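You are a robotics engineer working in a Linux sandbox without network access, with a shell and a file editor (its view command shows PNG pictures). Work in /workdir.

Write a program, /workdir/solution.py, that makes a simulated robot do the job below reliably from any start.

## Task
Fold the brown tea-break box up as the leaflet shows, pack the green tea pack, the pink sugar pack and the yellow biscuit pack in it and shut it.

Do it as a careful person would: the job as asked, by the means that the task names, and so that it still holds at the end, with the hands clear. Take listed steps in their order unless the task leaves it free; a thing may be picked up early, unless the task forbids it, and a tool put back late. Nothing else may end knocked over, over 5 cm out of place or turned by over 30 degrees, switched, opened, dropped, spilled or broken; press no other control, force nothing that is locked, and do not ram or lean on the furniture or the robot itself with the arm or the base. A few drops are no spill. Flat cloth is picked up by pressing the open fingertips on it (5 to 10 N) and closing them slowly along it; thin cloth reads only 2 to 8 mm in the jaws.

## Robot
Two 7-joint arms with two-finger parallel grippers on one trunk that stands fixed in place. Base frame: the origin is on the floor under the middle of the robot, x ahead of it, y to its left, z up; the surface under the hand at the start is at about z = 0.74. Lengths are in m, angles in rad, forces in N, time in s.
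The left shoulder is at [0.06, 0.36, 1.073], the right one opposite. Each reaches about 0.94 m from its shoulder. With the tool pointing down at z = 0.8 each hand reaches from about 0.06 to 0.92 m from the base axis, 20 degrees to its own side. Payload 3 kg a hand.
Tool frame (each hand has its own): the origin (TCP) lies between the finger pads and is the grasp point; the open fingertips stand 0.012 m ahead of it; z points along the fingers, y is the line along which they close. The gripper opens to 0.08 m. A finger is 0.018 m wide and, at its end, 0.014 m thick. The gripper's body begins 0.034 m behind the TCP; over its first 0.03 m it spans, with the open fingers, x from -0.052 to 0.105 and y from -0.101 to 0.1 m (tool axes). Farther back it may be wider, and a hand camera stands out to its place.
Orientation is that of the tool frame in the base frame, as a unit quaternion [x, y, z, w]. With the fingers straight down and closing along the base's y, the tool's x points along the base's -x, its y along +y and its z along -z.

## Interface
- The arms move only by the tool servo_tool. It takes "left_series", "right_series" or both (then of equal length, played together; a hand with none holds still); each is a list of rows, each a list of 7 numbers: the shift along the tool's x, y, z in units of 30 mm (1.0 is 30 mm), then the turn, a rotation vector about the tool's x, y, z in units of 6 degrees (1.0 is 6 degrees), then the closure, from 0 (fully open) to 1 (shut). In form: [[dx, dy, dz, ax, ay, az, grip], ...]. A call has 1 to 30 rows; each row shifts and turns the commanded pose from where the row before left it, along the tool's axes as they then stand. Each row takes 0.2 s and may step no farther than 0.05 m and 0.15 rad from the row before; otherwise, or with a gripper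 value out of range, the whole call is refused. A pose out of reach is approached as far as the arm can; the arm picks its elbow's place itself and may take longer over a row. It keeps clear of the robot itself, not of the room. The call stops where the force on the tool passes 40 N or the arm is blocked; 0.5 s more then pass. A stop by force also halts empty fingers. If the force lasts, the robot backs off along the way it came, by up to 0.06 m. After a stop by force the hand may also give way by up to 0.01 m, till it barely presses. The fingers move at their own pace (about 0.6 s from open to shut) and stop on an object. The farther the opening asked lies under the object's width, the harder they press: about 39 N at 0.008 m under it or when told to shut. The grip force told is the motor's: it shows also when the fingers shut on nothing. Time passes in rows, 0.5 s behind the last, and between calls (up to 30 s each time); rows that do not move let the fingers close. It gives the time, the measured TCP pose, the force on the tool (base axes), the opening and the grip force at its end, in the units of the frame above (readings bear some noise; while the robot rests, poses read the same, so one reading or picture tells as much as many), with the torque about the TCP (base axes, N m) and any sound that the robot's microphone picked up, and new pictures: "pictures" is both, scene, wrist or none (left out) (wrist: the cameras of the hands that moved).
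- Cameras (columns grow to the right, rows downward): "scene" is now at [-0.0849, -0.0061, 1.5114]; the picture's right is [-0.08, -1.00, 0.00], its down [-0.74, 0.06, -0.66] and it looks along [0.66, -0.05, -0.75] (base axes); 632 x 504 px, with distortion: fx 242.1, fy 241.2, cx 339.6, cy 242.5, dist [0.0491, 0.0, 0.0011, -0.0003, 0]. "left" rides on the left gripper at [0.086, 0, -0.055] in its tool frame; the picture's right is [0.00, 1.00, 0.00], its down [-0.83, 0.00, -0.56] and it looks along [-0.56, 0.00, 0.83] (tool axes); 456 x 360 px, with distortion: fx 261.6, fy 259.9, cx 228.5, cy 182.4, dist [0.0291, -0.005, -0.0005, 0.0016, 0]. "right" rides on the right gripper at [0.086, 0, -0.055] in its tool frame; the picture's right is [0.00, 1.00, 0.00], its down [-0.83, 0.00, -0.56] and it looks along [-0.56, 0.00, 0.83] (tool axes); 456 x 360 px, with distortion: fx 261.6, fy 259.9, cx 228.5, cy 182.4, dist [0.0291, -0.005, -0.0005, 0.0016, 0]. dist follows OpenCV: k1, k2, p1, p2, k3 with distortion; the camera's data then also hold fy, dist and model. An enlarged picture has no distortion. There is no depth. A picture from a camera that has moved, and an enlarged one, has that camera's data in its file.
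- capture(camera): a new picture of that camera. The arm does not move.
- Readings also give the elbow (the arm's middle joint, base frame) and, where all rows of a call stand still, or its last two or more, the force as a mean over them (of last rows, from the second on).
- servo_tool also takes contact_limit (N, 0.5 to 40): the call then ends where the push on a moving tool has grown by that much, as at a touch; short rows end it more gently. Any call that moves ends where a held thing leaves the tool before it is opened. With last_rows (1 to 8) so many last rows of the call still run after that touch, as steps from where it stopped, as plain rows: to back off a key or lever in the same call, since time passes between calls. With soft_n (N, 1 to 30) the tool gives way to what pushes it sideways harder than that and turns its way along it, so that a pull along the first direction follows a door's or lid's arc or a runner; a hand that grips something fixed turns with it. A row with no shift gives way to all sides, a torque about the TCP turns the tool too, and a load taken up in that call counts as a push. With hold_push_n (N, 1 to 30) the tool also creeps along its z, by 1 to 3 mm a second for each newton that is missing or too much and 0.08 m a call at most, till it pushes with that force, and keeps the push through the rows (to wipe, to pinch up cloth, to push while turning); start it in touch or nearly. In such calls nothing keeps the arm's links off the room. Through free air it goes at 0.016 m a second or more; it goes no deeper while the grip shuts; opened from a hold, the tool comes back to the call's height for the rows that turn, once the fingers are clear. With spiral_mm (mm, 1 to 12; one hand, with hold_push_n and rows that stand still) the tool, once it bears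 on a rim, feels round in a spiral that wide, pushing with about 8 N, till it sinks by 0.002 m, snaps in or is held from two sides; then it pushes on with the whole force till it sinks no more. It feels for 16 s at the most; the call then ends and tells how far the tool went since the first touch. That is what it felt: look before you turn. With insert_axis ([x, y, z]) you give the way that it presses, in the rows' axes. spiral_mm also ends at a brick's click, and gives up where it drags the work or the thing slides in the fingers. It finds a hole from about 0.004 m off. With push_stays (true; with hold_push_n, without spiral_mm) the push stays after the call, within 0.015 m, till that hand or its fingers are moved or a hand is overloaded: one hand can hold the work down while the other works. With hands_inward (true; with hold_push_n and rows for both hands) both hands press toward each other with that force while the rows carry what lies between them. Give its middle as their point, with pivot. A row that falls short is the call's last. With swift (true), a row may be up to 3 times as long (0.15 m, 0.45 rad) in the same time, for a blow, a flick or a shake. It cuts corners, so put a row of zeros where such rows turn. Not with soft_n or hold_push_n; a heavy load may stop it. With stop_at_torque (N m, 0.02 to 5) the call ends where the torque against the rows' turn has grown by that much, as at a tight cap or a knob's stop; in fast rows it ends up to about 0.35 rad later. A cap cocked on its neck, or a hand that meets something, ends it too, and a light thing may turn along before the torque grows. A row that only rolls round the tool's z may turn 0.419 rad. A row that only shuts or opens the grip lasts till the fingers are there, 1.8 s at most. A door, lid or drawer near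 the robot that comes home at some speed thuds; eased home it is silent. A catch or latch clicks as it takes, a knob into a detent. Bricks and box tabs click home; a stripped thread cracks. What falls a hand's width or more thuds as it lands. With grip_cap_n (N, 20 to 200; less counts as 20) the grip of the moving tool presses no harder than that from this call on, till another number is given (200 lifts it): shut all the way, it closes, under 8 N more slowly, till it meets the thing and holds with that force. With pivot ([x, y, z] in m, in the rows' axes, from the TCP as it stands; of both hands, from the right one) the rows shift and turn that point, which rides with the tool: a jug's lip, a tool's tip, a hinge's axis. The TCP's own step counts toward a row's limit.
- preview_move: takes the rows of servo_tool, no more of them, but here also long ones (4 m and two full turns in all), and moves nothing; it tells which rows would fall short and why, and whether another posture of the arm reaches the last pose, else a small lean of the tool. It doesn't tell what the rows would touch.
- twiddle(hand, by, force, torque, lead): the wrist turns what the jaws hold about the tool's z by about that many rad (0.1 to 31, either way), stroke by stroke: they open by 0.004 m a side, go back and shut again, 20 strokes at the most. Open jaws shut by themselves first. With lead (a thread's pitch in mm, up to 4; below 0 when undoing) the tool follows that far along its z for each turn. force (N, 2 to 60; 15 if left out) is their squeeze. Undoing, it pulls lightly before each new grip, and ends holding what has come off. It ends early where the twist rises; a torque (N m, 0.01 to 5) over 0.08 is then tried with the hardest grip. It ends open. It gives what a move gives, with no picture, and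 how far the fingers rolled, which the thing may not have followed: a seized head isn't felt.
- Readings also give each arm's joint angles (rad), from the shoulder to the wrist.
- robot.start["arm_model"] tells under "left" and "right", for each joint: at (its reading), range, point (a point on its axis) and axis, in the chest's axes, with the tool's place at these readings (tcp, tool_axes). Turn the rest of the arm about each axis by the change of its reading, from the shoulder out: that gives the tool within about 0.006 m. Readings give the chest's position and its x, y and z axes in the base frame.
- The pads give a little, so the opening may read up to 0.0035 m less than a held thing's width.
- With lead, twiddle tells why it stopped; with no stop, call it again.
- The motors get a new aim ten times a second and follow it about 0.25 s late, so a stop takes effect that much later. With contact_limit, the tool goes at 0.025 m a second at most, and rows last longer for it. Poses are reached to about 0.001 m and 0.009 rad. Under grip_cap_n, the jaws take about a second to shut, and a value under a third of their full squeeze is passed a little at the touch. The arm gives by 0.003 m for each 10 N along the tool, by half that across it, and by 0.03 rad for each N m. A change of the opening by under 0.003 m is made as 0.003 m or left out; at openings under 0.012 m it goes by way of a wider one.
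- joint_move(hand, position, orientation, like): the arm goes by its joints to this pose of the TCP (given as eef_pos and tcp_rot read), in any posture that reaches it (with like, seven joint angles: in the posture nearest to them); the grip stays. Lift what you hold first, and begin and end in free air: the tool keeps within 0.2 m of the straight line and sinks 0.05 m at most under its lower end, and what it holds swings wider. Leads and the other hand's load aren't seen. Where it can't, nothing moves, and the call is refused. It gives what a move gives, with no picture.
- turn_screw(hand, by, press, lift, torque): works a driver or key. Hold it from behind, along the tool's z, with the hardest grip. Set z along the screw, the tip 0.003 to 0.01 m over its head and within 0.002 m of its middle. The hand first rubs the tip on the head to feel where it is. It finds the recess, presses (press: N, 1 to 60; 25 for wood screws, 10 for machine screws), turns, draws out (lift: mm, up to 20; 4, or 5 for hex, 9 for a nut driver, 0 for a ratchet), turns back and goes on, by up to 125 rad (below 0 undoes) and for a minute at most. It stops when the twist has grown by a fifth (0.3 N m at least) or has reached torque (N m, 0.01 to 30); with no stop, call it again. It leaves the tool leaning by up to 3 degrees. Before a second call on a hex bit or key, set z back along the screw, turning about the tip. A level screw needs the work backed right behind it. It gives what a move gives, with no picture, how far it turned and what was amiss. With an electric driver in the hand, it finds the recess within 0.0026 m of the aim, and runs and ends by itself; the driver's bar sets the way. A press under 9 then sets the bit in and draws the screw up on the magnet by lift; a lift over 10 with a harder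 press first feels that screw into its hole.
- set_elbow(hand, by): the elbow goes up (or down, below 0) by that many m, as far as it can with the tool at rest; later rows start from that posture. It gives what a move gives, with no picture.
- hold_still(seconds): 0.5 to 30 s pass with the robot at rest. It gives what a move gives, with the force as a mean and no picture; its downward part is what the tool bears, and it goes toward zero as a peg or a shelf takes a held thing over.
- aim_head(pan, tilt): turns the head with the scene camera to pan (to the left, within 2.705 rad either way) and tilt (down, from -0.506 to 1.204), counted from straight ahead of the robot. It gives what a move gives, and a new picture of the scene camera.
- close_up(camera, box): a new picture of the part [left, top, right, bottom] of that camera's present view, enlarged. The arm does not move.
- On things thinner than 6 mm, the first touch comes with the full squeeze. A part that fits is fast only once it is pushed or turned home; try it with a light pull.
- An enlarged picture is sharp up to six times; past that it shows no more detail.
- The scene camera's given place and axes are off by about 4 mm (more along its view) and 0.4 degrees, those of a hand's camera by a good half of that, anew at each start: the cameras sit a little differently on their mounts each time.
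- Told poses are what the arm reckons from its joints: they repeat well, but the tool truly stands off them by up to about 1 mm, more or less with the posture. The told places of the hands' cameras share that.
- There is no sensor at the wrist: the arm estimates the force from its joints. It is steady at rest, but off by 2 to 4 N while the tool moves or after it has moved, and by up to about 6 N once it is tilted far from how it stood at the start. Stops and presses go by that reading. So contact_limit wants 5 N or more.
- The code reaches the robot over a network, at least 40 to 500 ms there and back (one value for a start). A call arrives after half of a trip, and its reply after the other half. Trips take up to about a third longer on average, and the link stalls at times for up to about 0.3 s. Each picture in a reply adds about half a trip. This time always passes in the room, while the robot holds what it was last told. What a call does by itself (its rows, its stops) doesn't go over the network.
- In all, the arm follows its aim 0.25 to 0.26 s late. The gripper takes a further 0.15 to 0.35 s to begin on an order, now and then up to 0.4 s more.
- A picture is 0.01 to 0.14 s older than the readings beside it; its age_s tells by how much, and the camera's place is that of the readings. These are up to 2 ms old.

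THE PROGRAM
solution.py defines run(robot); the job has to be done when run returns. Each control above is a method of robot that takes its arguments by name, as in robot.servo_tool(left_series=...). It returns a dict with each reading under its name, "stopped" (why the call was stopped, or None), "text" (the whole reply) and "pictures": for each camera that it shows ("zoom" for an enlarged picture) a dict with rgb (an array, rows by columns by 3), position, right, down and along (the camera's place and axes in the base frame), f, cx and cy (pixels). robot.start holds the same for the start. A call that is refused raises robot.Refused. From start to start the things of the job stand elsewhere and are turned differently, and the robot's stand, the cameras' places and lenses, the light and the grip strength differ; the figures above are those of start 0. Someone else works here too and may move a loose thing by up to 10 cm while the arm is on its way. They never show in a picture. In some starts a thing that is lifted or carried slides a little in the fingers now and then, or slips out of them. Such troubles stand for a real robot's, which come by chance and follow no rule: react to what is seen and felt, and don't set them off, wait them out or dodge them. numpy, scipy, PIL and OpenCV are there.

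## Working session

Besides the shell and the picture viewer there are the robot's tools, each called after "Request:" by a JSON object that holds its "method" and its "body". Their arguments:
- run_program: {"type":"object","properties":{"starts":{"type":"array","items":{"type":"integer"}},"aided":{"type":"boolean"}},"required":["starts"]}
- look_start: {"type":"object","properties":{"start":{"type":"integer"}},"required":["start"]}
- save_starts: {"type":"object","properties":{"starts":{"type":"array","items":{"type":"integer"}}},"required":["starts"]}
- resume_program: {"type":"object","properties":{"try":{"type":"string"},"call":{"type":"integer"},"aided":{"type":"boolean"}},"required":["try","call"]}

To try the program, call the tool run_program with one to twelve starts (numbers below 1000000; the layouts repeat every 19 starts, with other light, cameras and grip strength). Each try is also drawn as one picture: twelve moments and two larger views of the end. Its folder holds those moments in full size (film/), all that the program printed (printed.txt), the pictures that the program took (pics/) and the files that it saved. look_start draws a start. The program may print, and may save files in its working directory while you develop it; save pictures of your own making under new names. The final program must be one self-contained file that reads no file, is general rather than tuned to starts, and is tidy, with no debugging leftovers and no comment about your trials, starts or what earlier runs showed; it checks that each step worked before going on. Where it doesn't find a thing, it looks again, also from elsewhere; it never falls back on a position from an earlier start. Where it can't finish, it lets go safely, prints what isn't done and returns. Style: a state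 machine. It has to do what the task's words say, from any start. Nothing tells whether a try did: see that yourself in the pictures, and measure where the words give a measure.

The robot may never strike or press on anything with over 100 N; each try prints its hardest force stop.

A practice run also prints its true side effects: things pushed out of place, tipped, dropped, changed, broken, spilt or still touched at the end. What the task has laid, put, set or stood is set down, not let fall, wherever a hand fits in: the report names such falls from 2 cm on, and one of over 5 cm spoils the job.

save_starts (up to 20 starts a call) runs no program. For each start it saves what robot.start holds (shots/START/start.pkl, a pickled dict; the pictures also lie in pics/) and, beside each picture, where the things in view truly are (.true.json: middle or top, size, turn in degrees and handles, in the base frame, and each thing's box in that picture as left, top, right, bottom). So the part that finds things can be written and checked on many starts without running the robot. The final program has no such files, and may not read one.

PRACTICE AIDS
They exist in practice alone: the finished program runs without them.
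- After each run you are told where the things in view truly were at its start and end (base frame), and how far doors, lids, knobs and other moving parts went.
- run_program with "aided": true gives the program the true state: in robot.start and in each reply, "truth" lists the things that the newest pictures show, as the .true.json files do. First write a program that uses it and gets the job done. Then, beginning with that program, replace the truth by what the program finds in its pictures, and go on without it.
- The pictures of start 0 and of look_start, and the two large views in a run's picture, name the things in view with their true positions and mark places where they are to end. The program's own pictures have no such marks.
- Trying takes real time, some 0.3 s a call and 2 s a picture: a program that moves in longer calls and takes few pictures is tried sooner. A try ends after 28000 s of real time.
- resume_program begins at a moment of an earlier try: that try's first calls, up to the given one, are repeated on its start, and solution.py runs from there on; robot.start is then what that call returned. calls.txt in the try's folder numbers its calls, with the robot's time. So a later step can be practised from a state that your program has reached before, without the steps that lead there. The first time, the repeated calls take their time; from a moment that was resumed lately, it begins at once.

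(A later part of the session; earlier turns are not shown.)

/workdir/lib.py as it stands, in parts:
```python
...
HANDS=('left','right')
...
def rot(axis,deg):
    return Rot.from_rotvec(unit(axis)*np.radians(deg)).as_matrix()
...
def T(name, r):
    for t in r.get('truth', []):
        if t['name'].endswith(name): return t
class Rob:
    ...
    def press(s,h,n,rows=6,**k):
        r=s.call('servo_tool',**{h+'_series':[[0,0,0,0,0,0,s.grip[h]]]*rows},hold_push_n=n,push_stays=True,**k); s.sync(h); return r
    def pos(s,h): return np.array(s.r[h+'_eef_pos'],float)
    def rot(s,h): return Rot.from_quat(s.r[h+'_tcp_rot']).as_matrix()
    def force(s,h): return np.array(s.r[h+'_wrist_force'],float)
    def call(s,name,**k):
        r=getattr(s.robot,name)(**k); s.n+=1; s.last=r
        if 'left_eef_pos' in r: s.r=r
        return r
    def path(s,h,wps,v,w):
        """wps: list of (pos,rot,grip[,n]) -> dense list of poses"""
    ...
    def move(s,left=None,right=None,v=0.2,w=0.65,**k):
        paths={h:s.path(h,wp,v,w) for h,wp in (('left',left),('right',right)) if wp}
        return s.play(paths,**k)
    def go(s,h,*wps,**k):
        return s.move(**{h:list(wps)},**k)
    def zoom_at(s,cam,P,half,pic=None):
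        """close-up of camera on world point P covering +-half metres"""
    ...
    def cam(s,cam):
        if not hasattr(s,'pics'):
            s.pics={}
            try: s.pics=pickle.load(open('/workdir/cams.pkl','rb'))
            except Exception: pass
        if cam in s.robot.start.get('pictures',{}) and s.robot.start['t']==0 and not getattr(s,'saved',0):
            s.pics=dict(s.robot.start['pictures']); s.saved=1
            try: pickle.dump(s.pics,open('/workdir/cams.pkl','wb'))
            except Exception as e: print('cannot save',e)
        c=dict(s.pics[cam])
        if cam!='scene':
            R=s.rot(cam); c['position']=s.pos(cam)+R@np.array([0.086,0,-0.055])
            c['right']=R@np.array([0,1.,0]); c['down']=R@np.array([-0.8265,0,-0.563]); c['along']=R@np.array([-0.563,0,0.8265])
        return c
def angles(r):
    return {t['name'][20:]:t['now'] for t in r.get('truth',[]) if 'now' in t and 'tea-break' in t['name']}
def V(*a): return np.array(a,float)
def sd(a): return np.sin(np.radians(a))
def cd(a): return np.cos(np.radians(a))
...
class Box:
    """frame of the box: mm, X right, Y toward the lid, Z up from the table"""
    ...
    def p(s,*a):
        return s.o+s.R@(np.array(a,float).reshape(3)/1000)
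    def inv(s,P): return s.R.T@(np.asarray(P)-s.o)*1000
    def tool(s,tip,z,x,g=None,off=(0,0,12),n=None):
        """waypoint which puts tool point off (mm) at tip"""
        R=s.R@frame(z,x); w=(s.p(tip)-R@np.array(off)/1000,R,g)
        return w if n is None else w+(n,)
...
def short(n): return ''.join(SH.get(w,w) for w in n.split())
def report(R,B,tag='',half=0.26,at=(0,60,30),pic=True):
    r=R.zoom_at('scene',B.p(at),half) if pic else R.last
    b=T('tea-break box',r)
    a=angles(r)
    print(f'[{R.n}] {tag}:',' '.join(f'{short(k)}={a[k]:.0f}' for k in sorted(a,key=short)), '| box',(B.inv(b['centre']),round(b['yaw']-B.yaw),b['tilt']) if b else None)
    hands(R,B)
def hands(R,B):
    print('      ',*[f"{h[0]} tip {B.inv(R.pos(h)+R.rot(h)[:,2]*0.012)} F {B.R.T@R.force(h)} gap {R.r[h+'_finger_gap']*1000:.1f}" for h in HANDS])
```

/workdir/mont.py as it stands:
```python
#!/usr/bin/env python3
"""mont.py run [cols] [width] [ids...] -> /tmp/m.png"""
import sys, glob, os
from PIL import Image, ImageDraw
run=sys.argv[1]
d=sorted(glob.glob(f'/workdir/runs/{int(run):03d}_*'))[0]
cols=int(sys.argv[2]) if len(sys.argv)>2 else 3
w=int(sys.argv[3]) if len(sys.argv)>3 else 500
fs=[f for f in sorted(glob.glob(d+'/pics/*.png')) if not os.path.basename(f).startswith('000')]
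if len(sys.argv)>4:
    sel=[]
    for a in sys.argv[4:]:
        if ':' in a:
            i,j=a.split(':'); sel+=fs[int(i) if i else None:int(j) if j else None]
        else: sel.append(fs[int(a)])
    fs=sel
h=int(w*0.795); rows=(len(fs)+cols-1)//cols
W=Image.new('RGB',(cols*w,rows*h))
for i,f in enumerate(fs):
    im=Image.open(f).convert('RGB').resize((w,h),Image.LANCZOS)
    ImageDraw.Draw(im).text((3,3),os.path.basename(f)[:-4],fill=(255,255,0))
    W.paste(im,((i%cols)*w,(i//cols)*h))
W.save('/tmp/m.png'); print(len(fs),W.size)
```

Request:
{"method": "run_program", "body": {"starts": [1], "aided": true}}

```text
start 1: the program ran to its end; ended at 61 s after 32 calls; force stops 0; side effects: tea mailer is still touched; picture: runs/006_start1/film.png
truly, at the start (base frame, m): brown tea-break box middle [0.456, 0.022, 0.741], turned -88.0 degrees; green tea pack middle [0.764, 0.262, 0.749], turned 165.0 degrees; brown tea-break box inside top [0.46, 0.022, 0.743], turned -88.0 degrees; pink sugar pack middle [0.527, -0.311, 0.748], turned -104.0 degrees; yellow biscuit pack middle [0.62, -0.225, 0.749], turned 92.0 degrees; brown tea-break box right lid wing middle [0.639, -0.088, 0.741], turned to 0.0 degrees (shut 90.0, open 0.0); brown tea-break box right inner wall middle [0.462, -0.182, 0.741], turned to 0.0 degrees (shut 90.0, open 0.0); brown tea-break box right back ear middle [0.549, -0.102, 0.741], turned to 0.0 degrees (shut 90.0, open 0.0); brown tea-break box left back ear middle [0.541, 0.15, 0.741], turned to 0.0 degrees (shut 90.0, open 0.0); brown tea-break box right wall top middle [0.461, -0.148, 0.741], turned to 0.0 degrees (shut 90.0, open 0.0); brown tea-break box left lid wing middle [0.633, 0.142, 0.741], turned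 to 0.0 degrees (shut 90.0, open 0.0); brown tea-break box left outer wall middle [0.452, 0.157, 0.741], turned to -0.0 degrees (shut 90.0, open 0.0); brown tea-break box left wall top middle [0.451, 0.191, 0.741], turned to 0.0 degrees (shut 90.0, open 0.0); brown tea-break box back wall middle [0.547, 0.024, 0.741], turned to -0.0 degrees (shut 90.0, open 0.0); brown tea-break box right outer wall middle [0.46, -0.113, 0.741], turned to -0.0 degrees (shut 90.0, open 0.0); brown tea-break box left inner wall middle [0.45, 0.226, 0.741], turned to 0.0 degrees (shut 90.0, open 0.0)
truly, at the end (base frame, m): brown tea-break box middle [0.458, 0.02, 0.741], turned -88.0 degrees; green tea pack middle [0.764, 0.262, 0.749], turned 165.0 degrees; brown tea-break box inside top [0.462, 0.021, 0.743], turned -88.0 degrees; pink sugar pack middle [0.527, -0.311, 0.748], turned -104.0 degrees; yellow biscuit pack middle [0.62, -0.225, 0.749], turned 92.0 degrees; brown tea-break box front wall middle [0.368, 0.017, 0.742], turned to 1.0 degrees (shut 90.0, open 0.0); brown tea-break box left back ear middle [0.543, 0.15, 0.742], turned to 0.0 degrees (shut 90.0, open 0.0); brown tea-break box left outer wall middle [0.453, 0.155, 0.741], turned to 0.0 degrees (shut 90.0, open 0.0); brown tea-break box back wall middle [0.549, 0.024, 0.741], turned to 0.0 degrees (shut 90.0, open 0.0); brown tea-break box right front ear middle [0.374, -0.109, 0.742], turned to 0.0 degrees (shut 90.0, open 0.0); brown tea-break box left wall top middle [0.452, 0.19, 0.742], turned to -0.0 degrees (shut 90.0, open 0.0); brown tea-break box left inner wall middle [0.451, 0.224, 0.742], turned to -0.0 degrees (shut 90.0, open 0.0); brown tea-break box left front ear middle [0.364, 0.143, 0.742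], turned to 0.0 degrees (shut 90.0, open 0.0); brown tea-break box left lid wing middle [0.634, 0.142, 0.741], turned to 0.0 degrees (shut 90.0, open 0.0); brown tea-break box right outer wall middle [0.463, -0.114, 0.742], turned to 0.0 degrees (shut 90.0, open 0.0); brown tea-break box lid middle [0.638, 0.027, 0.742], turned to -0.0 degrees (shut 90.0, open 0.0)
truly, parts that move: brown tea-break box right lid wing turns from 90 (shut) to 0 (open) degrees: 0 at the start, 0 to 0 on the way, 0 at the end; brown tea-break box right inner wall turns from 90 (shut) to 0 (open) degrees: 0 at the start, 0 to 0 on the way, 0 at the end; brown tea-break box right back ear turns from 90 (shut) to 0 (open) degrees: 0 at the start, 0 to 0 on the way, -0 at the end; brown tea-break box left back ear turns from 90 (shut) to 0 (open) degrees: 0 at the start, 0 to 0 on the way, 0 at the end; brown tea-break box right wall top turns from 90 (shut) to 0 (open) degrees: 0 at the start, 0 to 0 on the way, -0 at the end; brown tea-break box left lid wing turns from 90 (shut) to 0 (open) degrees: 0 at the start, 0 to 0 on the way, 0 at the end; brown tea-break box left outer wall turns from 90 (shut) to 0 (open) degrees: -0 at the start, -0 to -0 on the way, 0 at the end; brown tea-break box left wall top turns from 90 (shut) to 0 (open) degrees: 0 at the start, 0 to 0 on the way, -0 at the end
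4.7 -109.9   38.1] F [-1.6 -1.9  1.2] gap 0.0
[7] 60: B=0 F=1 L=-0 lBe=0 lFe=0 lI=-0 lLw=0 lO=0 lT=-0 rFe=0 rO=0 | box (array([1.1, 2. , 1. ]), 0, 0)
       l tip [-68.2  41.3   6. ] F [-0.4 -2.8 12.3] gap 0.0 r tip [  44.4 -100.7   45.7] F [-0.1 -0.1  0.8] gap 0.0
[9] released: B=0 F=1 L=-0 lBe=0 lFe=0 lI=-0 lLw=0 lO=0 lT=-0 rFe=0 rO=0 | box (array([1.1, 2. , 1. ]), 0, 0)
       l tip [-68.2  41.3   6. ] F [-1.1 -3.5 13.2] gap 0.0 r tip [  44.4 -121.3   19.4] F [-1.2 -1.7  1.3] gap 0.0
[12] 90: B=0 F=1 L=-0 lBe=0 lFe=0 lI=-0 lLw=0 lO=0 lT=-0 rFe=0 rO=0 | box (array([1.1, 2. , 1. ]), 0, 0)
       l tip [-68.1  41.3   6. ] F [-0.2 -3.3 12.8] gap 0.0 r tip [ 44.9 -75.8  53. ] F [ 0.4 -1.6  0.7] gap 0.0
[14] released: B=0 F=1 L=-0 lBe=0 lFe=0 lI=-0 lLw=0 lO=0 lT=-0 rFe=0 rO=0 | box (array([1.1, 2. , 1. ]), 0, 0)
       l tip [-68.1  41.4   6. ] F [-1.1 -4.  13.6] gap 0.0 r tip [  44.9 -120.8   19.2] F [-0.6  1.   1.2] gap 0.0
[17] 120: B=0 F=1 lBe=0 lFe=0 lI=-0 lLw=0 lO=0 lT=-0 rFe=0 rO=0 rT=-0 | box (array([1.1, 2. , 1. ]), 0, 0)
       l tip [-68.1  41.5   6. ] F [-0.2 -2.  12.9] gap 0.0 r tip [ 45.3 -50.   46.8] F [ 0.3 -1.2  0.8] gap 0.0
[19] released: B=0 F=1 L=-0 lBe=0 lFe=0 lI=-0 lLw=0 lO=0 lT=-0 rFe=0 rO=0 | box (array([1.1, 2. , 1. ]), 0, 0)
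       l tip [-68.   41.3   6. ] F [-1.  -2.1 12.6] gap 0.0 r tip [  44.7 -121.4   19.6] F [ 0.5 -0.5  1.5] gap 0.0
[22] 150: B=0 F=1 lBe=0 lFe=0 lI=-0 lLw=0 lO=0 lT=-0 rFe=0 rO=0 rT=-0 | box (array([1.1, 2. , 1. ]), 0, 0)
       l tip [-68.   41.4   6. ] F [ 0.5 -1.4 12.1] gap 0.0 r tip [ 45.2 -31.6  29.2] F [ 0.7 -1.1  1.2] gap 0.0
[24] released: B=0 F=1 L=-0 lBe=0 lFe=0 lI=-0 lLw=0 lO=0 lT=-0 rFe=0 rO=0 | box (array([1.1, 2. , 1. ]), 0, 0)
       l tip [-67.9  41.4   6. ] F [ 0.2 -1.7 12.5] gap 0.0 r tip [  44.6 -121.8   19.4] F [ 0.2 -1.4  0.5] gap 0.0
[27] 170: B=0 F=1 lBe=0 lFe=0 lI=-0 lO=0 lT=-0 rBe=-0 rFe=0 rO=0 rT=-0 | box (array([1.1, 2. , 1. ]), 0, 0)
       l tip [-67.9  41.4   6. ] F [-0.3 -2.7 12.9] gap 0.0 r tip [ 45.  -25.5  13.6] F [-0.6 -0.8  0.5] gap 0.0
[29] released: B=0 F=1 L=-0 lBe=0 lFe=0 lI=-0 lLw=0 lO=0 lT=-0 rFe=0 rO=0 | box (array([1.1, 2. , 1. ]), 0, 0)
       l tip [-67.8  41.4   6. ] F [-0.4 -2.1 12.6] gap 0.0 r tip [  44.5 -122.    19.4] F [0.3 0.2 1.1] gap 0.0
[32] later: B=0 F=1 L=-0 lBe=0 lFe=0 lI=-0 lLw=0 lO=0 lT=-0 rFe=0 rO=0 | box (array([2.1, 1.9, 1. ]), 0, 0)
       l tip [-67.8  41.4   6. ] F [-0.2 -1.9 12.3] gap 0.0 r tip [  44.6 -113.4   33.9] F [-0.8 -1.2 -1.1] gap 0.0
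```

```bash
cd /workdir; head -6 runs/006_start1/printed.txt; cat > solution.py <<'EOF'
import sys; sys.path.insert(0,'/workdir')
from lib import *
def run(robot):
    R=Rob(robot); R.cam('scene')
    B=Box(0.456,0.022,-88.3)
    zl,xl=V(0.36,0,-1),V(-1,0,0)
    zr,xr=V(-0.36,0,-1),V(1,0,0)
    def F(y,z,n=None): return B.tool((45,y,z),zr,xr,1,n=n)
    R.move(left=[B.tool((-70,40,60),zl,xl,1),B.tool((-70,40,10),zl,xl,1)], right=[F(-142,60),F(-142,10)])
    R.press('left',12); hands(R,B)
    R.go('right',F(-142,2),v=0.02); hands(R,B)
    for y,z in [(-135,2),(-133,2),(-131,2),(-130,6),(-129,12),(-126,20),(-120,28)]:
        R.go('right',F(y,z),v=0.02); 
        r=R.call('capture',camera='right')
        report(R,B,f'{y} {z}',pic=False)
EOF
```

```text
       l tip [-68.3  40.1   6.2] F [-0.7 -4.5 11.3] gap 0.0 r tip [  44.7 -142.1   10.4] F [0.2 0.1 0.1] gap 0.0
       l tip [-68.3  40.2   6.2] F [-1.8 -5.3 12.7] gap 0.0 r tip [  44.1 -142.9    2.5] F [-0.3 -1.1  1.3] gap 0.0
[5] 45: B=0 F=1 L=-0 lBe=0 lFe=0 lI=-0 lLw=0 lO=0 lT=-0 rFe=0 rO=0 | box (array([1.1, 2. , 1. ]), 0, 0)
       l tip [-68.2  41.3   6. ] F [-0.6 -3.2 12.3] gap 0.0 r tip [  44.7 -109.9   38.1] F [-1.6 -1.9  1.2] gap 0.0
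[7] 60: B=0 F=1 L=-0 lBe=0 lFe=0 lI=-0 lLw=0 lO=0 lT=-0 rFe=0 rO=0 | box (array([1.1, 2. , 1. ]), 0, 0)
       l tip [-68.2  41.3   6. ] F [-0.4 -2.8 12.3] gap 0.0 r tip [  44.4 -100.7   45.7] F [-0.1 -0.1  0.8] gap 0.0
```

Request:
{"method": "run_program", "body": {"starts": [1], "aided": true}}

```text
start 1: the program ran to its end; ended at 14 s after 17 calls; force stops 0; side effects: tea mailer is still touched; tea mailer front is still touched; picture: runs/007_start1/film.png
truly, at the start (base frame, m): brown tea-break box middle [0.456, 0.022, 0.741], turned -88.0 degrees; green tea pack middle [0.764, 0.262, 0.749], turned 165.0 degrees; brown tea-break box inside top [0.46, 0.022, 0.743], turned -88.0 degrees; pink sugar pack middle [0.527, -0.311, 0.748], turned -104.0 degrees; yellow biscuit pack middle [0.62, -0.225, 0.749], turned 92.0 degrees; brown tea-break box right lid wing middle [0.639, -0.088, 0.741], turned to 0.0 degrees (shut 90.0, open 0.0); brown tea-break box right inner wall middle [0.462, -0.182, 0.741], turned to 0.0 degrees (shut 90.0, open 0.0); brown tea-break box right back ear middle [0.549, -0.102, 0.741], turned to 0.0 degrees (shut 90.0, open 0.0); brown tea-break box left back ear middle [0.541, 0.15, 0.741], turned to 0.0 degrees (shut 90.0, open 0.0); brown tea-break box right wall top middle [0.461, -0.148, 0.741], turned to 0.0 degrees (shut 90.0, open 0.0); brown tea-break box left lid wing middle [0.633, 0.142, 0.741], turned to 0.0 degrees (shut 90.0, open 0.0); brown tea-break box left outer wall middle [0.452, 0.157, 0.741], turned to -0.0 degrees (shut 90.0, open 0.0); brown tea-break box left wall top middle [0.451, 0.191, 0.741], turned to 0.0 degrees (shut 90.0, open 0.0); brown tea-break box back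 wall middle [0.547, 0.024, 0.741], turned to -0.0 degrees (shut 90.0, open 0.0); brown tea-break box right outer wall middle [0.46, -0.113, 0.741], turned to -0.0 degrees (shut 90.0, open 0.0); brown tea-break box left inner wall middle [0.45, 0.226, 0.741], turned to 0.0 degrees (shut 90.0, open 0.0)
truly, at the end (base frame, m): brown tea-break box middle [0.463, 0.021, 0.745], turned -86.0 degrees; green tea pack middle [0.764, 0.262, 0.749], turned 165.0 degrees; brown tea-break box inside top [0.467, 0.021, 0.747], turned -86.0 degrees; pink sugar pack middle [0.527, -0.311, 0.748], turned -104.0 degrees; yellow biscuit pack middle [0.62, -0.225, 0.749], turned 92.0 degrees; brown tea-break box front wall middle [0.374, 0.015, 0.757], turned to 10.9 degrees (shut 90.0, open 0.0); brown tea-break box left back ear middle [0.543, 0.153, 0.741], turned to 0.1 degrees (shut 90.0, open 0.0); brown tea-break box left outer wall middle [0.454, 0.156, 0.746], turned to 0.4 degrees (shut 90.0, open 0.0); brown tea-break box back wall middle [0.553, 0.027, 0.742], turned to 3.8 degrees (shut 90.0, open 0.0); brown tea-break box right front ear middle [0.384, -0.111, 0.757], turned to 0.0 degrees (shut 90.0, open 0.0); brown tea-break box left wall top middle [0.452, 0.191, 0.746], turned to -0.0 degrees (shut 90.0, open 0.0); brown tea-break box left inner wall middle [0.449, 0.225, 0.746], turned to -0.0 degrees (shut 90.0, open 0.0); brown tea-break box left front ear middle [0.367, 0.141, 0.757], turned to 0.0 degrees (shut 90.0, open 0.0); brown tea-break box left lid wing middle [0.635, 0.148, 0.742], turned to 0.0 degrees (shut 90.0, open 0.0); brown tea-break box lid middle [0.642, 0.033, 0.742], turned to -0.0 degrees (shut 90.0, open 0.0); brown tea-break box right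 outer wall middle [0.472, -0.114, 0.746], turned to 0.0 degrees (shut 90.0, open 0.0)
truly, parts that move: brown tea-break box right lid wing turns from 90 (shut) to 0 (open) degrees: 0 at the start, 0 to 0 on the way, 0 at the end; brown tea-break box right inner wall turns from 90 (shut) to 0 (open) degrees: 0 at the start, 0 to 0 on the way, 0 at the end; brown tea-break box right back ear turns from 90 (shut) to 0 (open) degrees: 0 at the start, 0 to 0 on the way, 0 at the end; brown tea-break box left back ear turns from 90 (shut) to 0 (open) degrees: 0 at the start, 0 to 0.1 on the way, 0.1 at the end; brown tea-break box right wall top turns from 90 (shut) to 0 (open) degrees: 0 at the start, 0 to 0 on the way, 0 at the end; brown tea-break box left lid wing turns from 90 (shut) to 0 (open) degrees: 0 at the start, 0 to 0 on the way, 0 at the end; brown tea-break box left outer wall turns from 90 (shut) to 0 (open) degrees: -0 at the start, -0 to 0.4 on the way, 0.4 at the end; brown tea-break box left wall top turns from 90 (shut) to 0 (open) degrees: 0 at the start, 0 to 0 on the way, -0 at the end
       l tip [-68.1  40.4   6.1] F [-1.  -4.  13.6] gap 0.0 r tip [  44.6 -142.6   10.7] F [ 0.2 -0.4  0.1] gap 0.0
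       l tip [-68.   40.5   6.2] F [-1.1 -3.2 11.4] gap 0.0 r tip [  44.7 -142.3    2.1] F [-0.  -1.4  1.2] gap 0.0
[5] -135 2: B=0 F=0 L=-0 lBe=0 lFe=0 lI=-0 lLw=0 lO=0 lT=-0 rFe=-0 rO=0 | box (array([ 1., -0.,  1.]), 0, 0)
       l tip [-68.   40.5   6.1] F [-0.6 -4.4 14. ] gap 0.0 r tip [  44.3 -135.8    2.3] F [ 0.3 -0.8 -0.2] gap 0.0
[7] -133 2: B=0 F=0 L=-0 lBe=0 lFe=0 lI=-0 lLw=0 lO=0 lT=-0 rFe=0 rO=0 | box (array([1., 1., 1.]), 0, 0)
       l tip [-67.9  40.7   6.1] F [-0.8 -3.8 13.7] gap 0.0 r tip [  45.5 -134.     2.3] F [ 0.8 -3.4  1. ] gap 0.0
[9] -131 2: B=0 F=-0 L=-0 lBe=0 lFe=0 lI=-0 lLw=0 lO=0 lT=-0 rFe=0 rO=0 | box (array([1.1, 2. , 1. ]), 0, 0)
       l tip [-68.1  41.1   6. ] F [-1.2 -3.3 14. ] gap 0.0 r tip [  45.6 -132.6    2.2] F [ 2.2 -5.   0.8] gap 0.0
[11] -130 6: B=0 F=3 L=-0 lBe=0 lFe=0 lI=-0 lLw=0 lO=0 lT=-0 rFe=0 rO=0 | box (array([1.1, 3. , 2. ]), 0, 0)
       l tip [-68.2  41.6   6. ] F [-0.4 -0.9 11.8] gap 0.0 r tip [  46.2 -131.8    5.5] F [ 2.3 -5.4 -0.2] gap 0.0
[13] -129 12: B=1 F=6 L=-0 lBe=0 lFe=0 lI=-0 lLw=0 lO=0 lT=-0 rFe=0 rO=0 | box (array([1.1, 3. , 2. ]), 1, 1)
       l tip [-68.  42.   6.] F [-0.4 -1.1 13.2] gap 0.0 r tip [  46.2 -130.5   11.4] F [ 2.8 -3.5 -0.7] gap 0.0
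[15] -126 20: B=2 F=8 L=-0 lBe=0 lFe=0 lI=-0 lLw=0 lO=0 lT=-0 rFe=0 rO=0 | box (array([1.1, 4. , 4. ]), 1, 2)
       l tip [-68.3  42.6   6.6] F [-0.3  0.4 13.3] gap 0.0 r tip [  46.1 -128.2   19.1] F [ 4.1 -6.3 -1.9] gap 0.0
[17] -120 28: B=4 F=11 L=-0 lBe=0 lFe=0 lI=-0 lLw=0 lO=0 lT=-0 rFe=0 rO=0 | box (array([1.2, 7. , 5. ]), 2, 4)
       l tip [-68.9  44.    7.1] F [-0.5  3.1 12.6] gap 0.0 r tip [  47.7 -123.5   27.1] F [  6.7 -10.2  -1. ] gap 0.0
```

```bash
cd /workdir; python3 mont.py 7 3 456 0 2 3 4 5 6
```

```text
6 (1368, 724)
```

View /tmp/m.png

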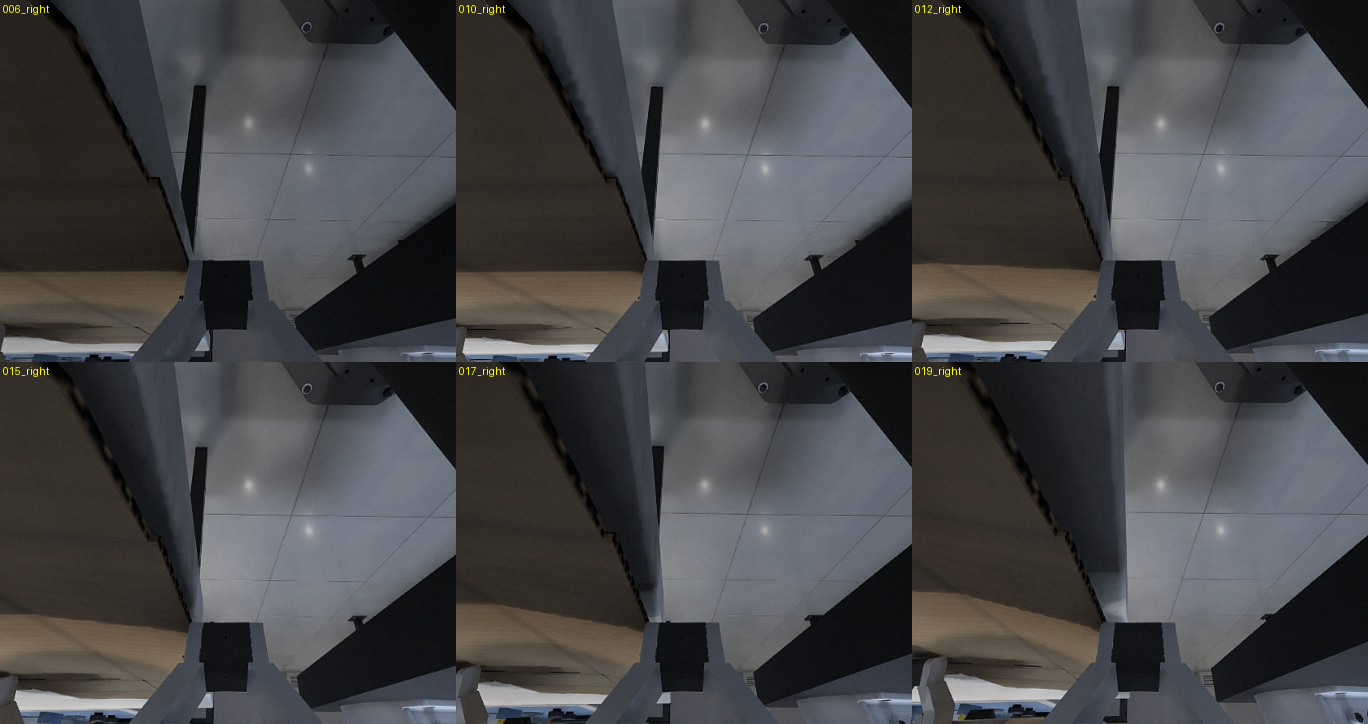

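```bash
cd /workdir; cat >> lib.py <<'EOF'
import builtins
_log=open('log.txt','w') if __import__('os').path.exists('.link') else None
def print(*a,**k):
    if _log: builtins.print(*a,**k,file=_log,flush=True)
    else: builtins.print(*a,**k)
EOF
cat > last.sh <<'EOF'
#!/bin/bash
# last.sh [cols width ids...]: log of the newest run, and a montage
d=$(ls -d /workdir/runs/* | tail -1); echo $d; cat $d/log.txt; n=$(basename $d | cut -c1-3)
if [ -n "$1" ]; then python3 /workdir/mont.py $((10#$n)) "$@"; fi
EOF
chmod +x last.sh
cat > solution.py <<'EOF'
import sys; sys.path.insert(0,'/workdir')
from lib import *
def run(robot):
    R=Rob(robot); R.cam('scene')
    B=Box(0.456,0.022,-88.3)
    zl,xl=V(0.36,0,-1),V(-1,0,0)
    zr,xr=V(-0.36,0,-1),V(1,0,0)
    def F(y,z,n=None): return B.tool((45,y,z),zr,xr,1,n=n)
    R.move(left=[B.tool((-70,22,60),zl,xl,1),B.tool((-70,22,10),zl,xl,1)], right=[F(-142,60),F(-142,10)])
    R.press('left',20); hands(R,B)
    R.go('right',F(-142,2),v=0.02); hands(R,B)
    def arc(a,r=50):
        return F(-59-r*cd(a)-1.5*sd(a)-14, 1.5+r*sd(a)-1.5*cd(a)+2)
    R.go('right',F(-131.5,2),F(-131.5,2,3),F(-130,8),F(-127,17),F(-122,25),F(-116,30),arc(45),v=0.02)
    def rep(tag):
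        R.call('capture',camera='left'); report(R,B,tag,pic=False)
    rep('45')
    for a in (60,90,120,150,170):
        R.go('right',*[arc(b) for b in range(45,a+1,5)],v=0.05)
        rep(f'{a}')
        R.go('right',*[arc(b) for b in range(a,19,-10)],v=0.1)
        rep(f'released')
        R.go('right',*[arc(b) for b in range(20,45,10)],v=0.1)
    R.call('hold_still',seconds=10)
    rep('later')
EOF
```

```text
(no output)
```

Request:
{"method": "run_program", "body": {"starts": [1], "aided": true}}

```text
start 1: the program ran to its end; ended at 61 s after 32 calls; force stops 1, the hardest at 40 N; side effects: tea mailer is still touched; picture: runs/008_start1/film.png
truly, at the start (base frame, m): brown tea-break box middle [0.456, 0.022, 0.741], turned -88.0 degrees; green tea pack middle [0.764, 0.262, 0.749], turned 165.0 degrees; brown tea-break box inside top [0.46, 0.022, 0.743], turned -88.0 degrees; pink sugar pack middle [0.527, -0.311, 0.748], turned -104.0 degrees; yellow biscuit pack middle [0.62, -0.225, 0.749], turned 92.0 degrees; brown tea-break box right lid wing middle [0.639, -0.088, 0.741], turned to 0.0 degrees (shut 90.0, open 0.0); brown tea-break box right inner wall middle [0.462, -0.182, 0.741], turned to 0.0 degrees (shut 90.0, open 0.0); brown tea-break box right back ear middle [0.549, -0.102, 0.741], turned to 0.0 degrees (shut 90.0, open 0.0); brown tea-break box left back ear middle [0.541, 0.15, 0.741], turned to 0.0 degrees (shut 90.0, open 0.0); brown tea-break box right wall top middle [0.461, -0.148, 0.741], turned to 0.0 degrees (shut 90.0, open 0.0); brown tea-break box left lid wing middle [0.633, 0.142, 0.741], turned to 0.0 degrees (shut 90.0, open 0.0); brown tea-break box left outer wall middle [0.452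, 0.157, 0.741], turned to -0.0 degrees (shut 90.0, open 0.0); brown tea-break box left wall top middle [0.451, 0.191, 0.741], turned to 0.0 degrees (shut 90.0, open 0.0); brown tea-break box back wall middle [0.547, 0.024, 0.741], turned to -0.0 degrees (shut 90.0, open 0.0); brown tea-break box right outer wall middle [0.46, -0.113, 0.741], turned to -0.0 degrees (shut 90.0, open 0.0); brown tea-break box left inner wall middle [0.45, 0.226, 0.741], turned to 0.0 degrees (shut 90.0, open 0.0)
truly, at the end (base frame, m): brown tea-break box middle [0.462, 0.021, 0.741], turned -88.0 degrees; brown tea-break box inside top [0.466, 0.021, 0.743], turned -88.0 degrees; pink sugar pack middle [0.527, -0.311, 0.748], turned -104.0 degrees; yellow biscuit pack middle [0.62, -0.225, 0.749], turned 92.0 degrees; brown tea-break box left outer wall middle [0.457, 0.156, 0.742], turned to 0.0 degrees (shut 90.0, open 0.0); brown tea-break box front wall middle [0.372, 0.018, 0.742], turned to 0.1 degrees (shut 90.0, open 0.0); brown tea-break box left back ear middle [0.547, 0.15, 0.742], turned to 0.0 degrees (shut 90.0, open 0.0); brown tea-break box right front ear middle [0.377, -0.109, 0.742], turned to -0.0 degrees (shut 90.0, open 0.0); brown tea-break box left wall top middle [0.456, 0.19, 0.742], turned to -0.0 degrees (shut 90.0, open 0.0); brown tea-break box back wall middle [0.553, 0.024, 0.741], turned to -0.0 degrees (shut 90.0, open 0.0); brown tea-break box left front ear middle [0.368, 0.144, 0.742], turned to 0.0 degrees (shut 90.0, open 0.0); brown tea-break box left inner wall middle [0.455, 0.225, 0.742], turned to -0.0 degrees (shut 90.0, open 0.0); brown tea-break box right outer wall middle [0.467, -0.114, 0.742], turned to 0.0 degrees (shut 90.0,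 open 0.0); brown tea-break box right wall top middle [0.468, -0.149, 0.742], turned to -0.0 degrees (shut 90.0, open 0.0); brown tea-break box lid middle [0.641, 0.027, 0.741], turned to 0.0 degrees (shut 90.0, open 0.0); brown tea-break box right inner wall middle [0.469, -0.183, 0.742], turned to -0.0 degrees (shut 90.0, open 0.0)
truly, parts that move: brown tea-break box right lid wing turns from 90 (shut) to 0 (open) degrees: 0 at the start, 0 to 0 on the way, 0 at the end; brown tea-break box right inner wall turns from 90 (shut) to 0 (open) degrees: 0 at the start, 0 to 0 on the way, -0 at the end; brown tea-break box right back ear turns from 90 (shut) to 0 (open) degrees: 0 at the start, 0 to 0 on the way, 0 at the end; brown tea-break box left back ear turns from 90 (shut) to 0 (open) degrees: 0 at the start, 0 to 0 on the way, 0 at the end; brown tea-break box right wall top turns from 90 (shut) to 0 (open) degrees: 0 at the start, 0 to 0 on the way, -0 at the end; brown tea-break box left lid wing turns from 90 (shut) to 0 (open) degrees: 0 at the start, 0 to 0 on the way, 0 at the end; brown tea-break box left outer wall turns from 90 (shut) to 0 (open) degrees: -0 at the start, -0 to -0 on the way, 0 at the end; brown tea-break box left wall top turns from 90 (shut) to 0 (open) degrees: 0 at the start, 0 to 0 on the way, -0 at the end
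```

```bash
cd /workdir; ./last.sh 4 400
```

```text
/workdir/runs/008_start1
       l tip [-68.3  21.9   6.4] F [ 1.  -1.   0.4] gap 10.1 r tip [  44.4 -142.5   10.5] F [ 1.  -0.1  0.4] gap 0.0
       l tip [-68.2  22.    6.5] F [ 1.3 -1.3  0.2] gap 0.0 r tip [  44.4 -142.     2.4] F [ 0.4 -0.3  0.9] gap 0.0
[5] 45: B=-0 F=0 lBe=0 lFe=0 lI=-0 lLw=0 lO=0 lT=0 rFe=-0 rO=0 rT=-0 | box (array([0.1, 4. , 1. ]), 0, 0)
       l tip [-68.1  22.    6.5] F [ 1.3 -0.6 -0.2] gap 0.0 r tip [  44.1 -109.8   38.1] F [-0.2 -2.   1.1] gap 0.0
[7] 60: B=-0 F=0 lBe=0 lFe=0 lI=-0 lLw=0 lO=0 lT=0 rFe=-0 rO=0 rT=-0 | box (array([0.1, 4. , 1. ]), 0, 0)
       l tip [-68.1  22.    6.4] F [ 1.  -0.8 -0.2] gap 0.0 r tip [  45.1 -100.4   46.6] F [0.5 0.5 1. ] gap 0.0
[9] released: B=0 F=0 lBe=0 lFe=0 lI=-0 lLw=0 lO=0 lT=0 rFe=-0 rO=0 rT=-0 | box (array([0.1, 4. , 1. ]), 0, 0)
       l tip [-68.2  22.1   6.4] F [ 1.7 -1.3 -0.5] gap 0.0 r tip [  45.  -120.1   20. ] F [-1.8 -1.6  1.9] gap 0.0
[12] 90: B=0 F=0 lBe=0 lFe=0 lI=-0 lLw=0 lO=0 lT=-0 rFe=-0 rO=0 rT=-0 | box (array([0.1, 4. , 1. ]), 0, 0)
       l tip [-68.2  22.    6.5] F [ 1.1 -1.6  0. ] gap 0.0 r tip [ 44.8 -75.4  53.8] F [-0.6 -1.6  0.3] gap 0.0
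[14] released: B=-0 F=0 L=0 lBe=0 lFe=0 lI=-0 lLw=0 lO=0 lT=-0 rFe=-0 rO=0 | box (array([0.1, 4. , 1. ]), 0, 0)
       l tip [-68.3  22.    6.4] F [ 1.4 -2.   0.6] gap 0.0 r tip [  44.8 -120.9   19.2] F [-1.   0.4  1. ] gap 0.0
[17] 120: B=0 F=0 lBe=0 lFe=0 lI=-0 lLw=0 lO=0 lT=-0 rFe=-0 rO=0 rT=-0 | box (array([1.1, 5. , 1. ]), 0, 0)
       l tip [-68.2  22.    6.7] F [ 1.6 -2.4  0.5] gap 0.0 r tip [ 44.7 -49.8  47.5] F [ 0.1 -1.9  0.5] gap 0.0
[19] released: B=0 F=0 L=0 lBe=0 lFe=0 lI=-0 lLw=0 lO=0 lT=-0 rFe=-0 rO=0 | box (array([1.1, 5. , 1. ]), 0, 0)
       l tip [-68.3  22.    6.6] F [ 2.3 -0.9 -0.2] gap 0.0 r tip [  44.1 -121.7   19.8] F [ 0.1 -0.9  1. ] gap 0.0
[22] 150: B=0 F=0 lBe=0 lFe=0 lI=-0 lO=0 lT=-0 rBe=0 rFe=-0 rO=0 rT=-0 | box (array([1.1, 5. , 1. ]), 0, 0)
       l tip [-68.2  22.    6.4] F [ 1.6 -1.4  0.1] gap 0.0 r tip [ 45.  -30.6  30.3] F [ 1.5 -1.7 -0.1] gap 0.0
[24] released: B=-0 F=0 L=0 lBe=0 lFe=0 lI=-0 lLw=0 lO=0 lT=-0 rFe=-0 rO=0 | box (array([1.1, 5. , 1. ]), 0, 0)
       l tip [-68.1  22.    6.4] F [ 1.6 -1.4 -0.1] gap 0.0 r tip [  44.6 -121.5   19.4] F [-0.3 -1.2 -0.3] gap 0.0
[27] 170: B=-0 F=0 lBe=0 lFe=0 lI=-0 lO=0 lT=-0 rBe=0 rFe=-0 rO=0 rT=-0 | box (array([1.2, 6. , 1. ]), 0, 0)
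       l tip [-68.1  22.    6.5] F [ 1.9 -0.8  0.4] gap 0.0 r tip [ 44.8 -24.7  13.7] F [-0.2 -0.9  1.2] gap 0.0
[29] released: B=0 F=0 L=0 lBe=0 lFe=0 lI=-0 lLw=0 lO=0 lT=-0 rFe=-0 rO=0 | box (array([1.2, 6. , 1. ]), 0, 0)
       l tip [-68.2  22.    6.5] F [ 2.4 -0.8  0.1] gap 0.0 r tip [  44.8 -121.5   19.1] F [-0.1 -0.1  1.1] gap 0.0
[32] later: B=-0 F=0 lBe=0 lFe=0 lI=-0 lLw=0 lO=0 lT=-0 rFe=-0 rO=0 rT=-0 | box (array([1.2, 6. , 1. ]), 0, 0)
       l tip [-68.2  22.    6.4] F [ 2.3 -1.   0. ] gap 0.0 r tip [  44.3 -113.    34.9] F [ 1.1 -1.   0.5] gap 0.0
12 (1600, 954)
```

View /tmp/m.png

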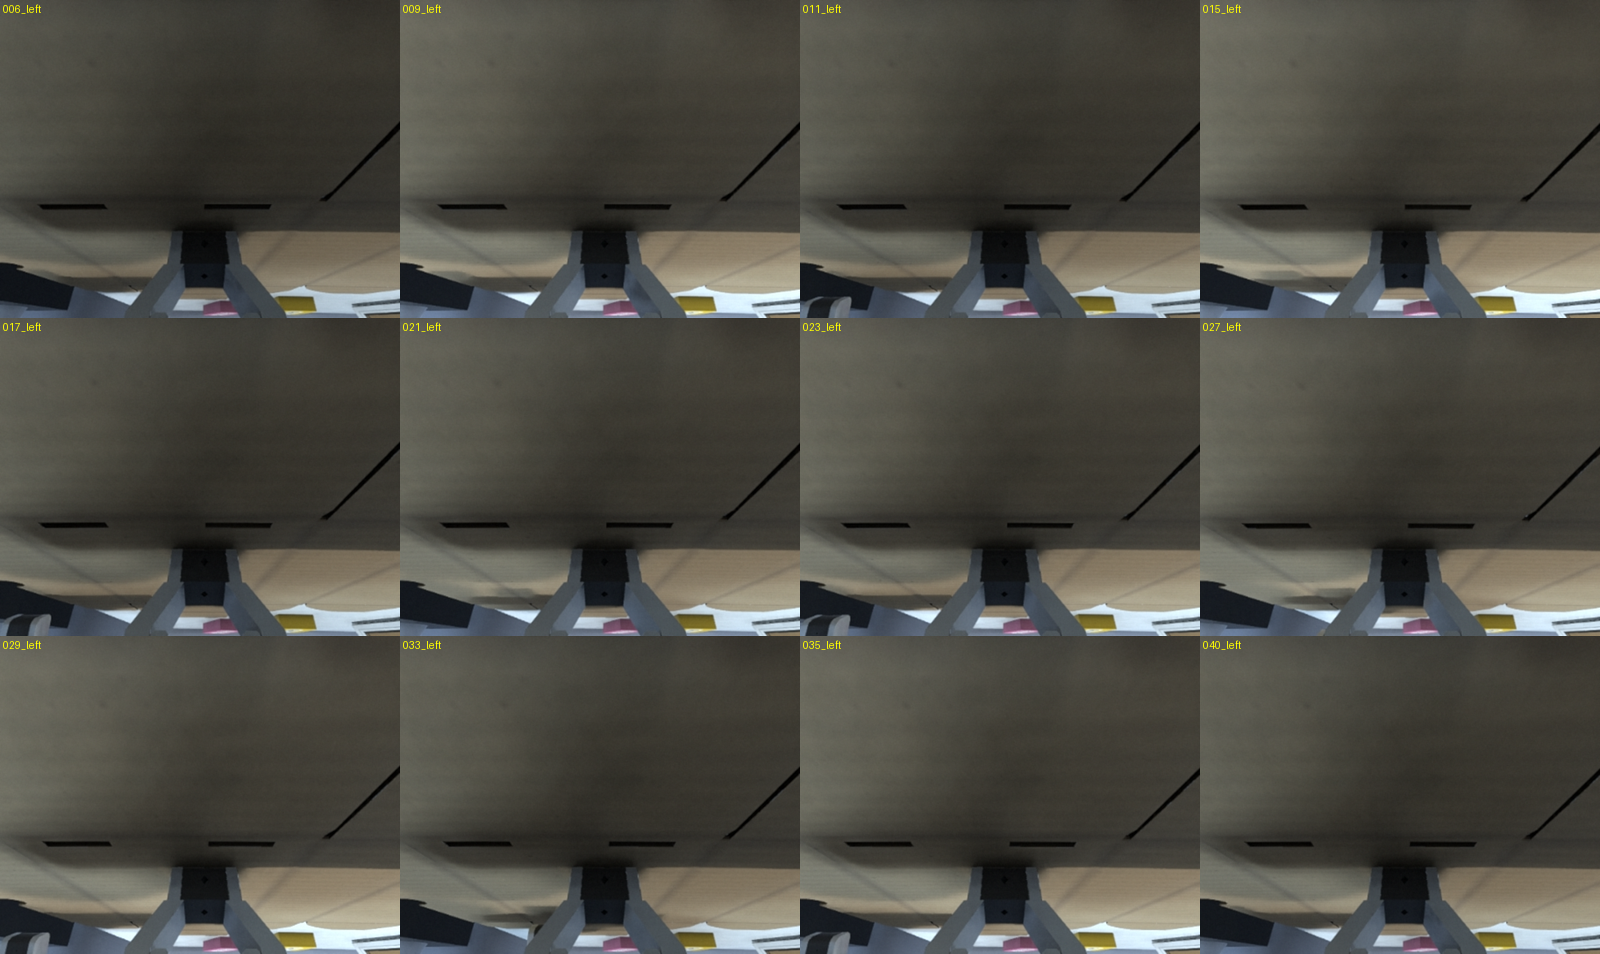

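```bash
cd /workdir; python3 - <<'EOF'
s=open('lib.py').read()
i=s.index('def report('); j=s.index('import builtins')
s=s[:i]+'''def report(R,B,tag='',half=0.26,at=(0,60,30),pic=True,cam=None):
    if cam: r=R.call('capture',camera=cam)
    else: r=R.zoom_at('scene',B.p(at),half) if pic else R.last
    b=T('tea-break box',r)
    a=angles(r)
    print(f'[{R.n}] {tag}:',' '.join(f'{short(k)}={a[k]:.0f}' for k in sorted(a,key=short) if abs(a[k])>0.6), '| box',*(fm(B.inv(b['centre'])),round((b['yaw']-B.yaw+180)%360-180),b['tilt']) if b else '',hs(R,B))
def fm(v,k=0): return '('+','.join(f'{x:.{k}f}' for x in v)+')'
def hs(R,B):
    return ' '.join(f"| {h[0]}{fm(B.inv(R.pos(h)+R.rot(h)[:,2]*0.012),1)} F{fm(B.R.T@R.force(h))}"+(f" g{R.r[h+'_finger_gap']*1000:.1f}" if R.r[h+'_finger_gap']>0.0003 else '') for h in HANDS)
def hands(R,B,tag=''):
    print(f'[{R.n}]',tag,hs(R,B))
'''+s[j:]
open('lib.py','w').write(s)
s=open('solution.py').read()
s=s.replace("R.press('left',20); hands(R,B)","R.go('left',B.tool((-68,22,1),zl,xl,1),v=0.01); hands(R,B)")
s=s.replace("R.call('capture',camera='left'); report(R,B,tag,pic=False)","report(R,B,tag,cam='left')")
s=s.replace("    rep('45')\n","    rep('45')\n    if angles(R.last)['front wall']<20: return\n")
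open('solution.py','w').write(s)
EOF
```

```text
(no output)
```

Request:
{"method": "run_program", "body": {"starts": [1], "aided": true}}

```text
start 1: the program ran to its end; ended at 11 s after 5 calls; force stops 0; side effects: tea mailer is still touched; picture: runs/009_start1/film.png
truly, at the start (base frame, m): brown tea-break box middle [0.456, 0.022, 0.741], turned -88.0 degrees; green tea pack middle [0.764, 0.262, 0.749], turned 165.0 degrees; brown tea-break box inside top [0.46, 0.022, 0.743], turned -88.0 degrees; pink sugar pack middle [0.527, -0.311, 0.748], turned -104.0 degrees; yellow biscuit pack middle [0.62, -0.225, 0.749], turned 92.0 degrees; brown tea-break box right lid wing middle [0.639, -0.088, 0.741], turned to 0.0 degrees (shut 90.0, open 0.0); brown tea-break box right inner wall middle [0.462, -0.182, 0.741], turned to 0.0 degrees (shut 90.0, open 0.0); brown tea-break box right back ear middle [0.549, -0.102, 0.741], turned to 0.0 degrees (shut 90.0, open 0.0); brown tea-break box left back ear middle [0.541, 0.15, 0.741], turned to 0.0 degrees (shut 90.0, open 0.0); brown tea-break box right wall top middle [0.461, -0.148, 0.741], turned to 0.0 degrees (shut 90.0, open 0.0); brown tea-break box left lid wing middle [0.633, 0.142, 0.741], turned to 0.0 degrees (shut 90.0, open 0.0); brown tea-break box left outer wall middle [0.452, 0.157, 0.741], turned to -0.0 degrees (shut 90.0, open 0.0); brown tea-break box left wall top middle [0.451, 0.191, 0.741], turned to 0.0 degrees (shut 90.0, open 0.0); brown tea-break box back wall middle [0.547, 0.024, 0.741], turned to -0.0 degrees (shut 90.0, open 0.0); brown tea-break box right outer wall middle [0.46, -0.113, 0.741], turned to -0.0 degrees (shut 90.0, open 0.0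); brown tea-break box left inner wall middle [0.45, 0.226, 0.741], turned to 0.0 degrees (shut 90.0, open 0.0)
truly, at the end (base frame, m): brown tea-break box middle [0.46, 0.021, 0.741], turned -87.0 degrees; brown tea-break box inside top [0.464, 0.021, 0.743], turned -87.0 degrees; pink sugar pack middle [0.527, -0.311, 0.748], turned -104.0 degrees; yellow biscuit pack middle [0.62, -0.225, 0.749], turned 92.0 degrees; brown tea-break box left outer wall middle [0.453, 0.156, 0.742], turned to 0.1 degrees (shut 90.0, open 0.0); brown tea-break box front wall middle [0.37, 0.016, 0.742], turned to 0.0 degrees (shut 90.0, open 0.0); brown tea-break box left back ear middle [0.543, 0.152, 0.742], turned to 0.1 degrees (shut 90.0, open 0.0); brown tea-break box right front ear middle [0.378, -0.11, 0.742], turned to 0.0 degrees (shut 90.0, open 0.0); brown tea-break box left wall top middle [0.451, 0.191, 0.742], turned to -0.0 degrees (shut 90.0, open 0.0); brown tea-break box back wall middle [0.551, 0.026, 0.741], turned to 0.0 degrees (shut 90.0, open 0.0); brown tea-break box left front ear middle [0.365, 0.142, 0.742], turned to 0.0 degrees (shut 90.0, open 0.0); brown tea-break box left inner wall middle [0.449, 0.225, 0.742], turned to -0.0 degrees (shut 90.0, open 0.0); brown tea-break box right outer wall middle [0.468, -0.114, 0.742], turned to 0.0 degrees (shut 90.0, open 0.0); brown tea-break box lid middle [0.64, 0.031, 0.742], turned to -0.0 degrees (shut 90.0, open 0.0); brown tea-break box right wall top middle [0.469, -0.149, 0.742], turned to -0.0 degrees (shut 90.0, open 0.0); brown tea-break box right inner wall middle [0.471, -0.183, 0.742], turned to -0.0 degrees (shut 90.0, open 0.0)
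truly, parts that move: brown tea-break box right lid wing turns from 90 (shut) to 0 (open) degrees: 0 at the start, 0 to 0 on the way, 0 at the end; brown tea-break box right inner wall turns from 90 (shut) to 0 (open) degrees: 0 at the start, 0 to 0 on the way, -0 at the end; brown tea-break box right back ear turns from 90 (shut) to 0 (open) degrees: 0 at the start, 0 to 0 on the way, 0 at the end; brown tea-break box left back ear turns from 90 (shut) to 0 (open) degrees: 0 at the start, 0 to 0.1 on the way, 0.1 at the end; brown tea-break box right wall top turns from 90 (shut) to 0 (open) degrees: 0 at the start, 0 to 0 on the way, -0 at the end; brown tea-break box left lid wing turns from 90 (shut) to 0 (open) degrees: 0 at the start, 0 to 0 on the way, 0 at the end; brown tea-break box left outer wall turns from 90 (shut) to 0 (open) degrees: -0 at the start, -0 to 0.1 on the way, 0.1 at the end; brown tea-break box left wall top turns from 90 (shut) to 0 (open) degrees: 0 at the start, 0 to 0 on the way, -0 at the end
```

```bash
cd /workdir; ./last.sh
```

```text
/workdir/runs/009_start1
[2]  | l(-68.5,22.7,6.1) F(-2,-5,15) | r(44.9,-142.3,10.5) F(1,-0,0)
[3]  | l(-68.5,22.8,6.1) F(-2,-5,15) | r(44.8,-142.5,2.3) F(-1,-1,1)
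[5] 45:  | box (1,4,1) 1 0 | l(-68.3,24.4,5.9) F(-1,-1,13) | r(44.5,-109.3,38.3) F(1,-0,1)
```

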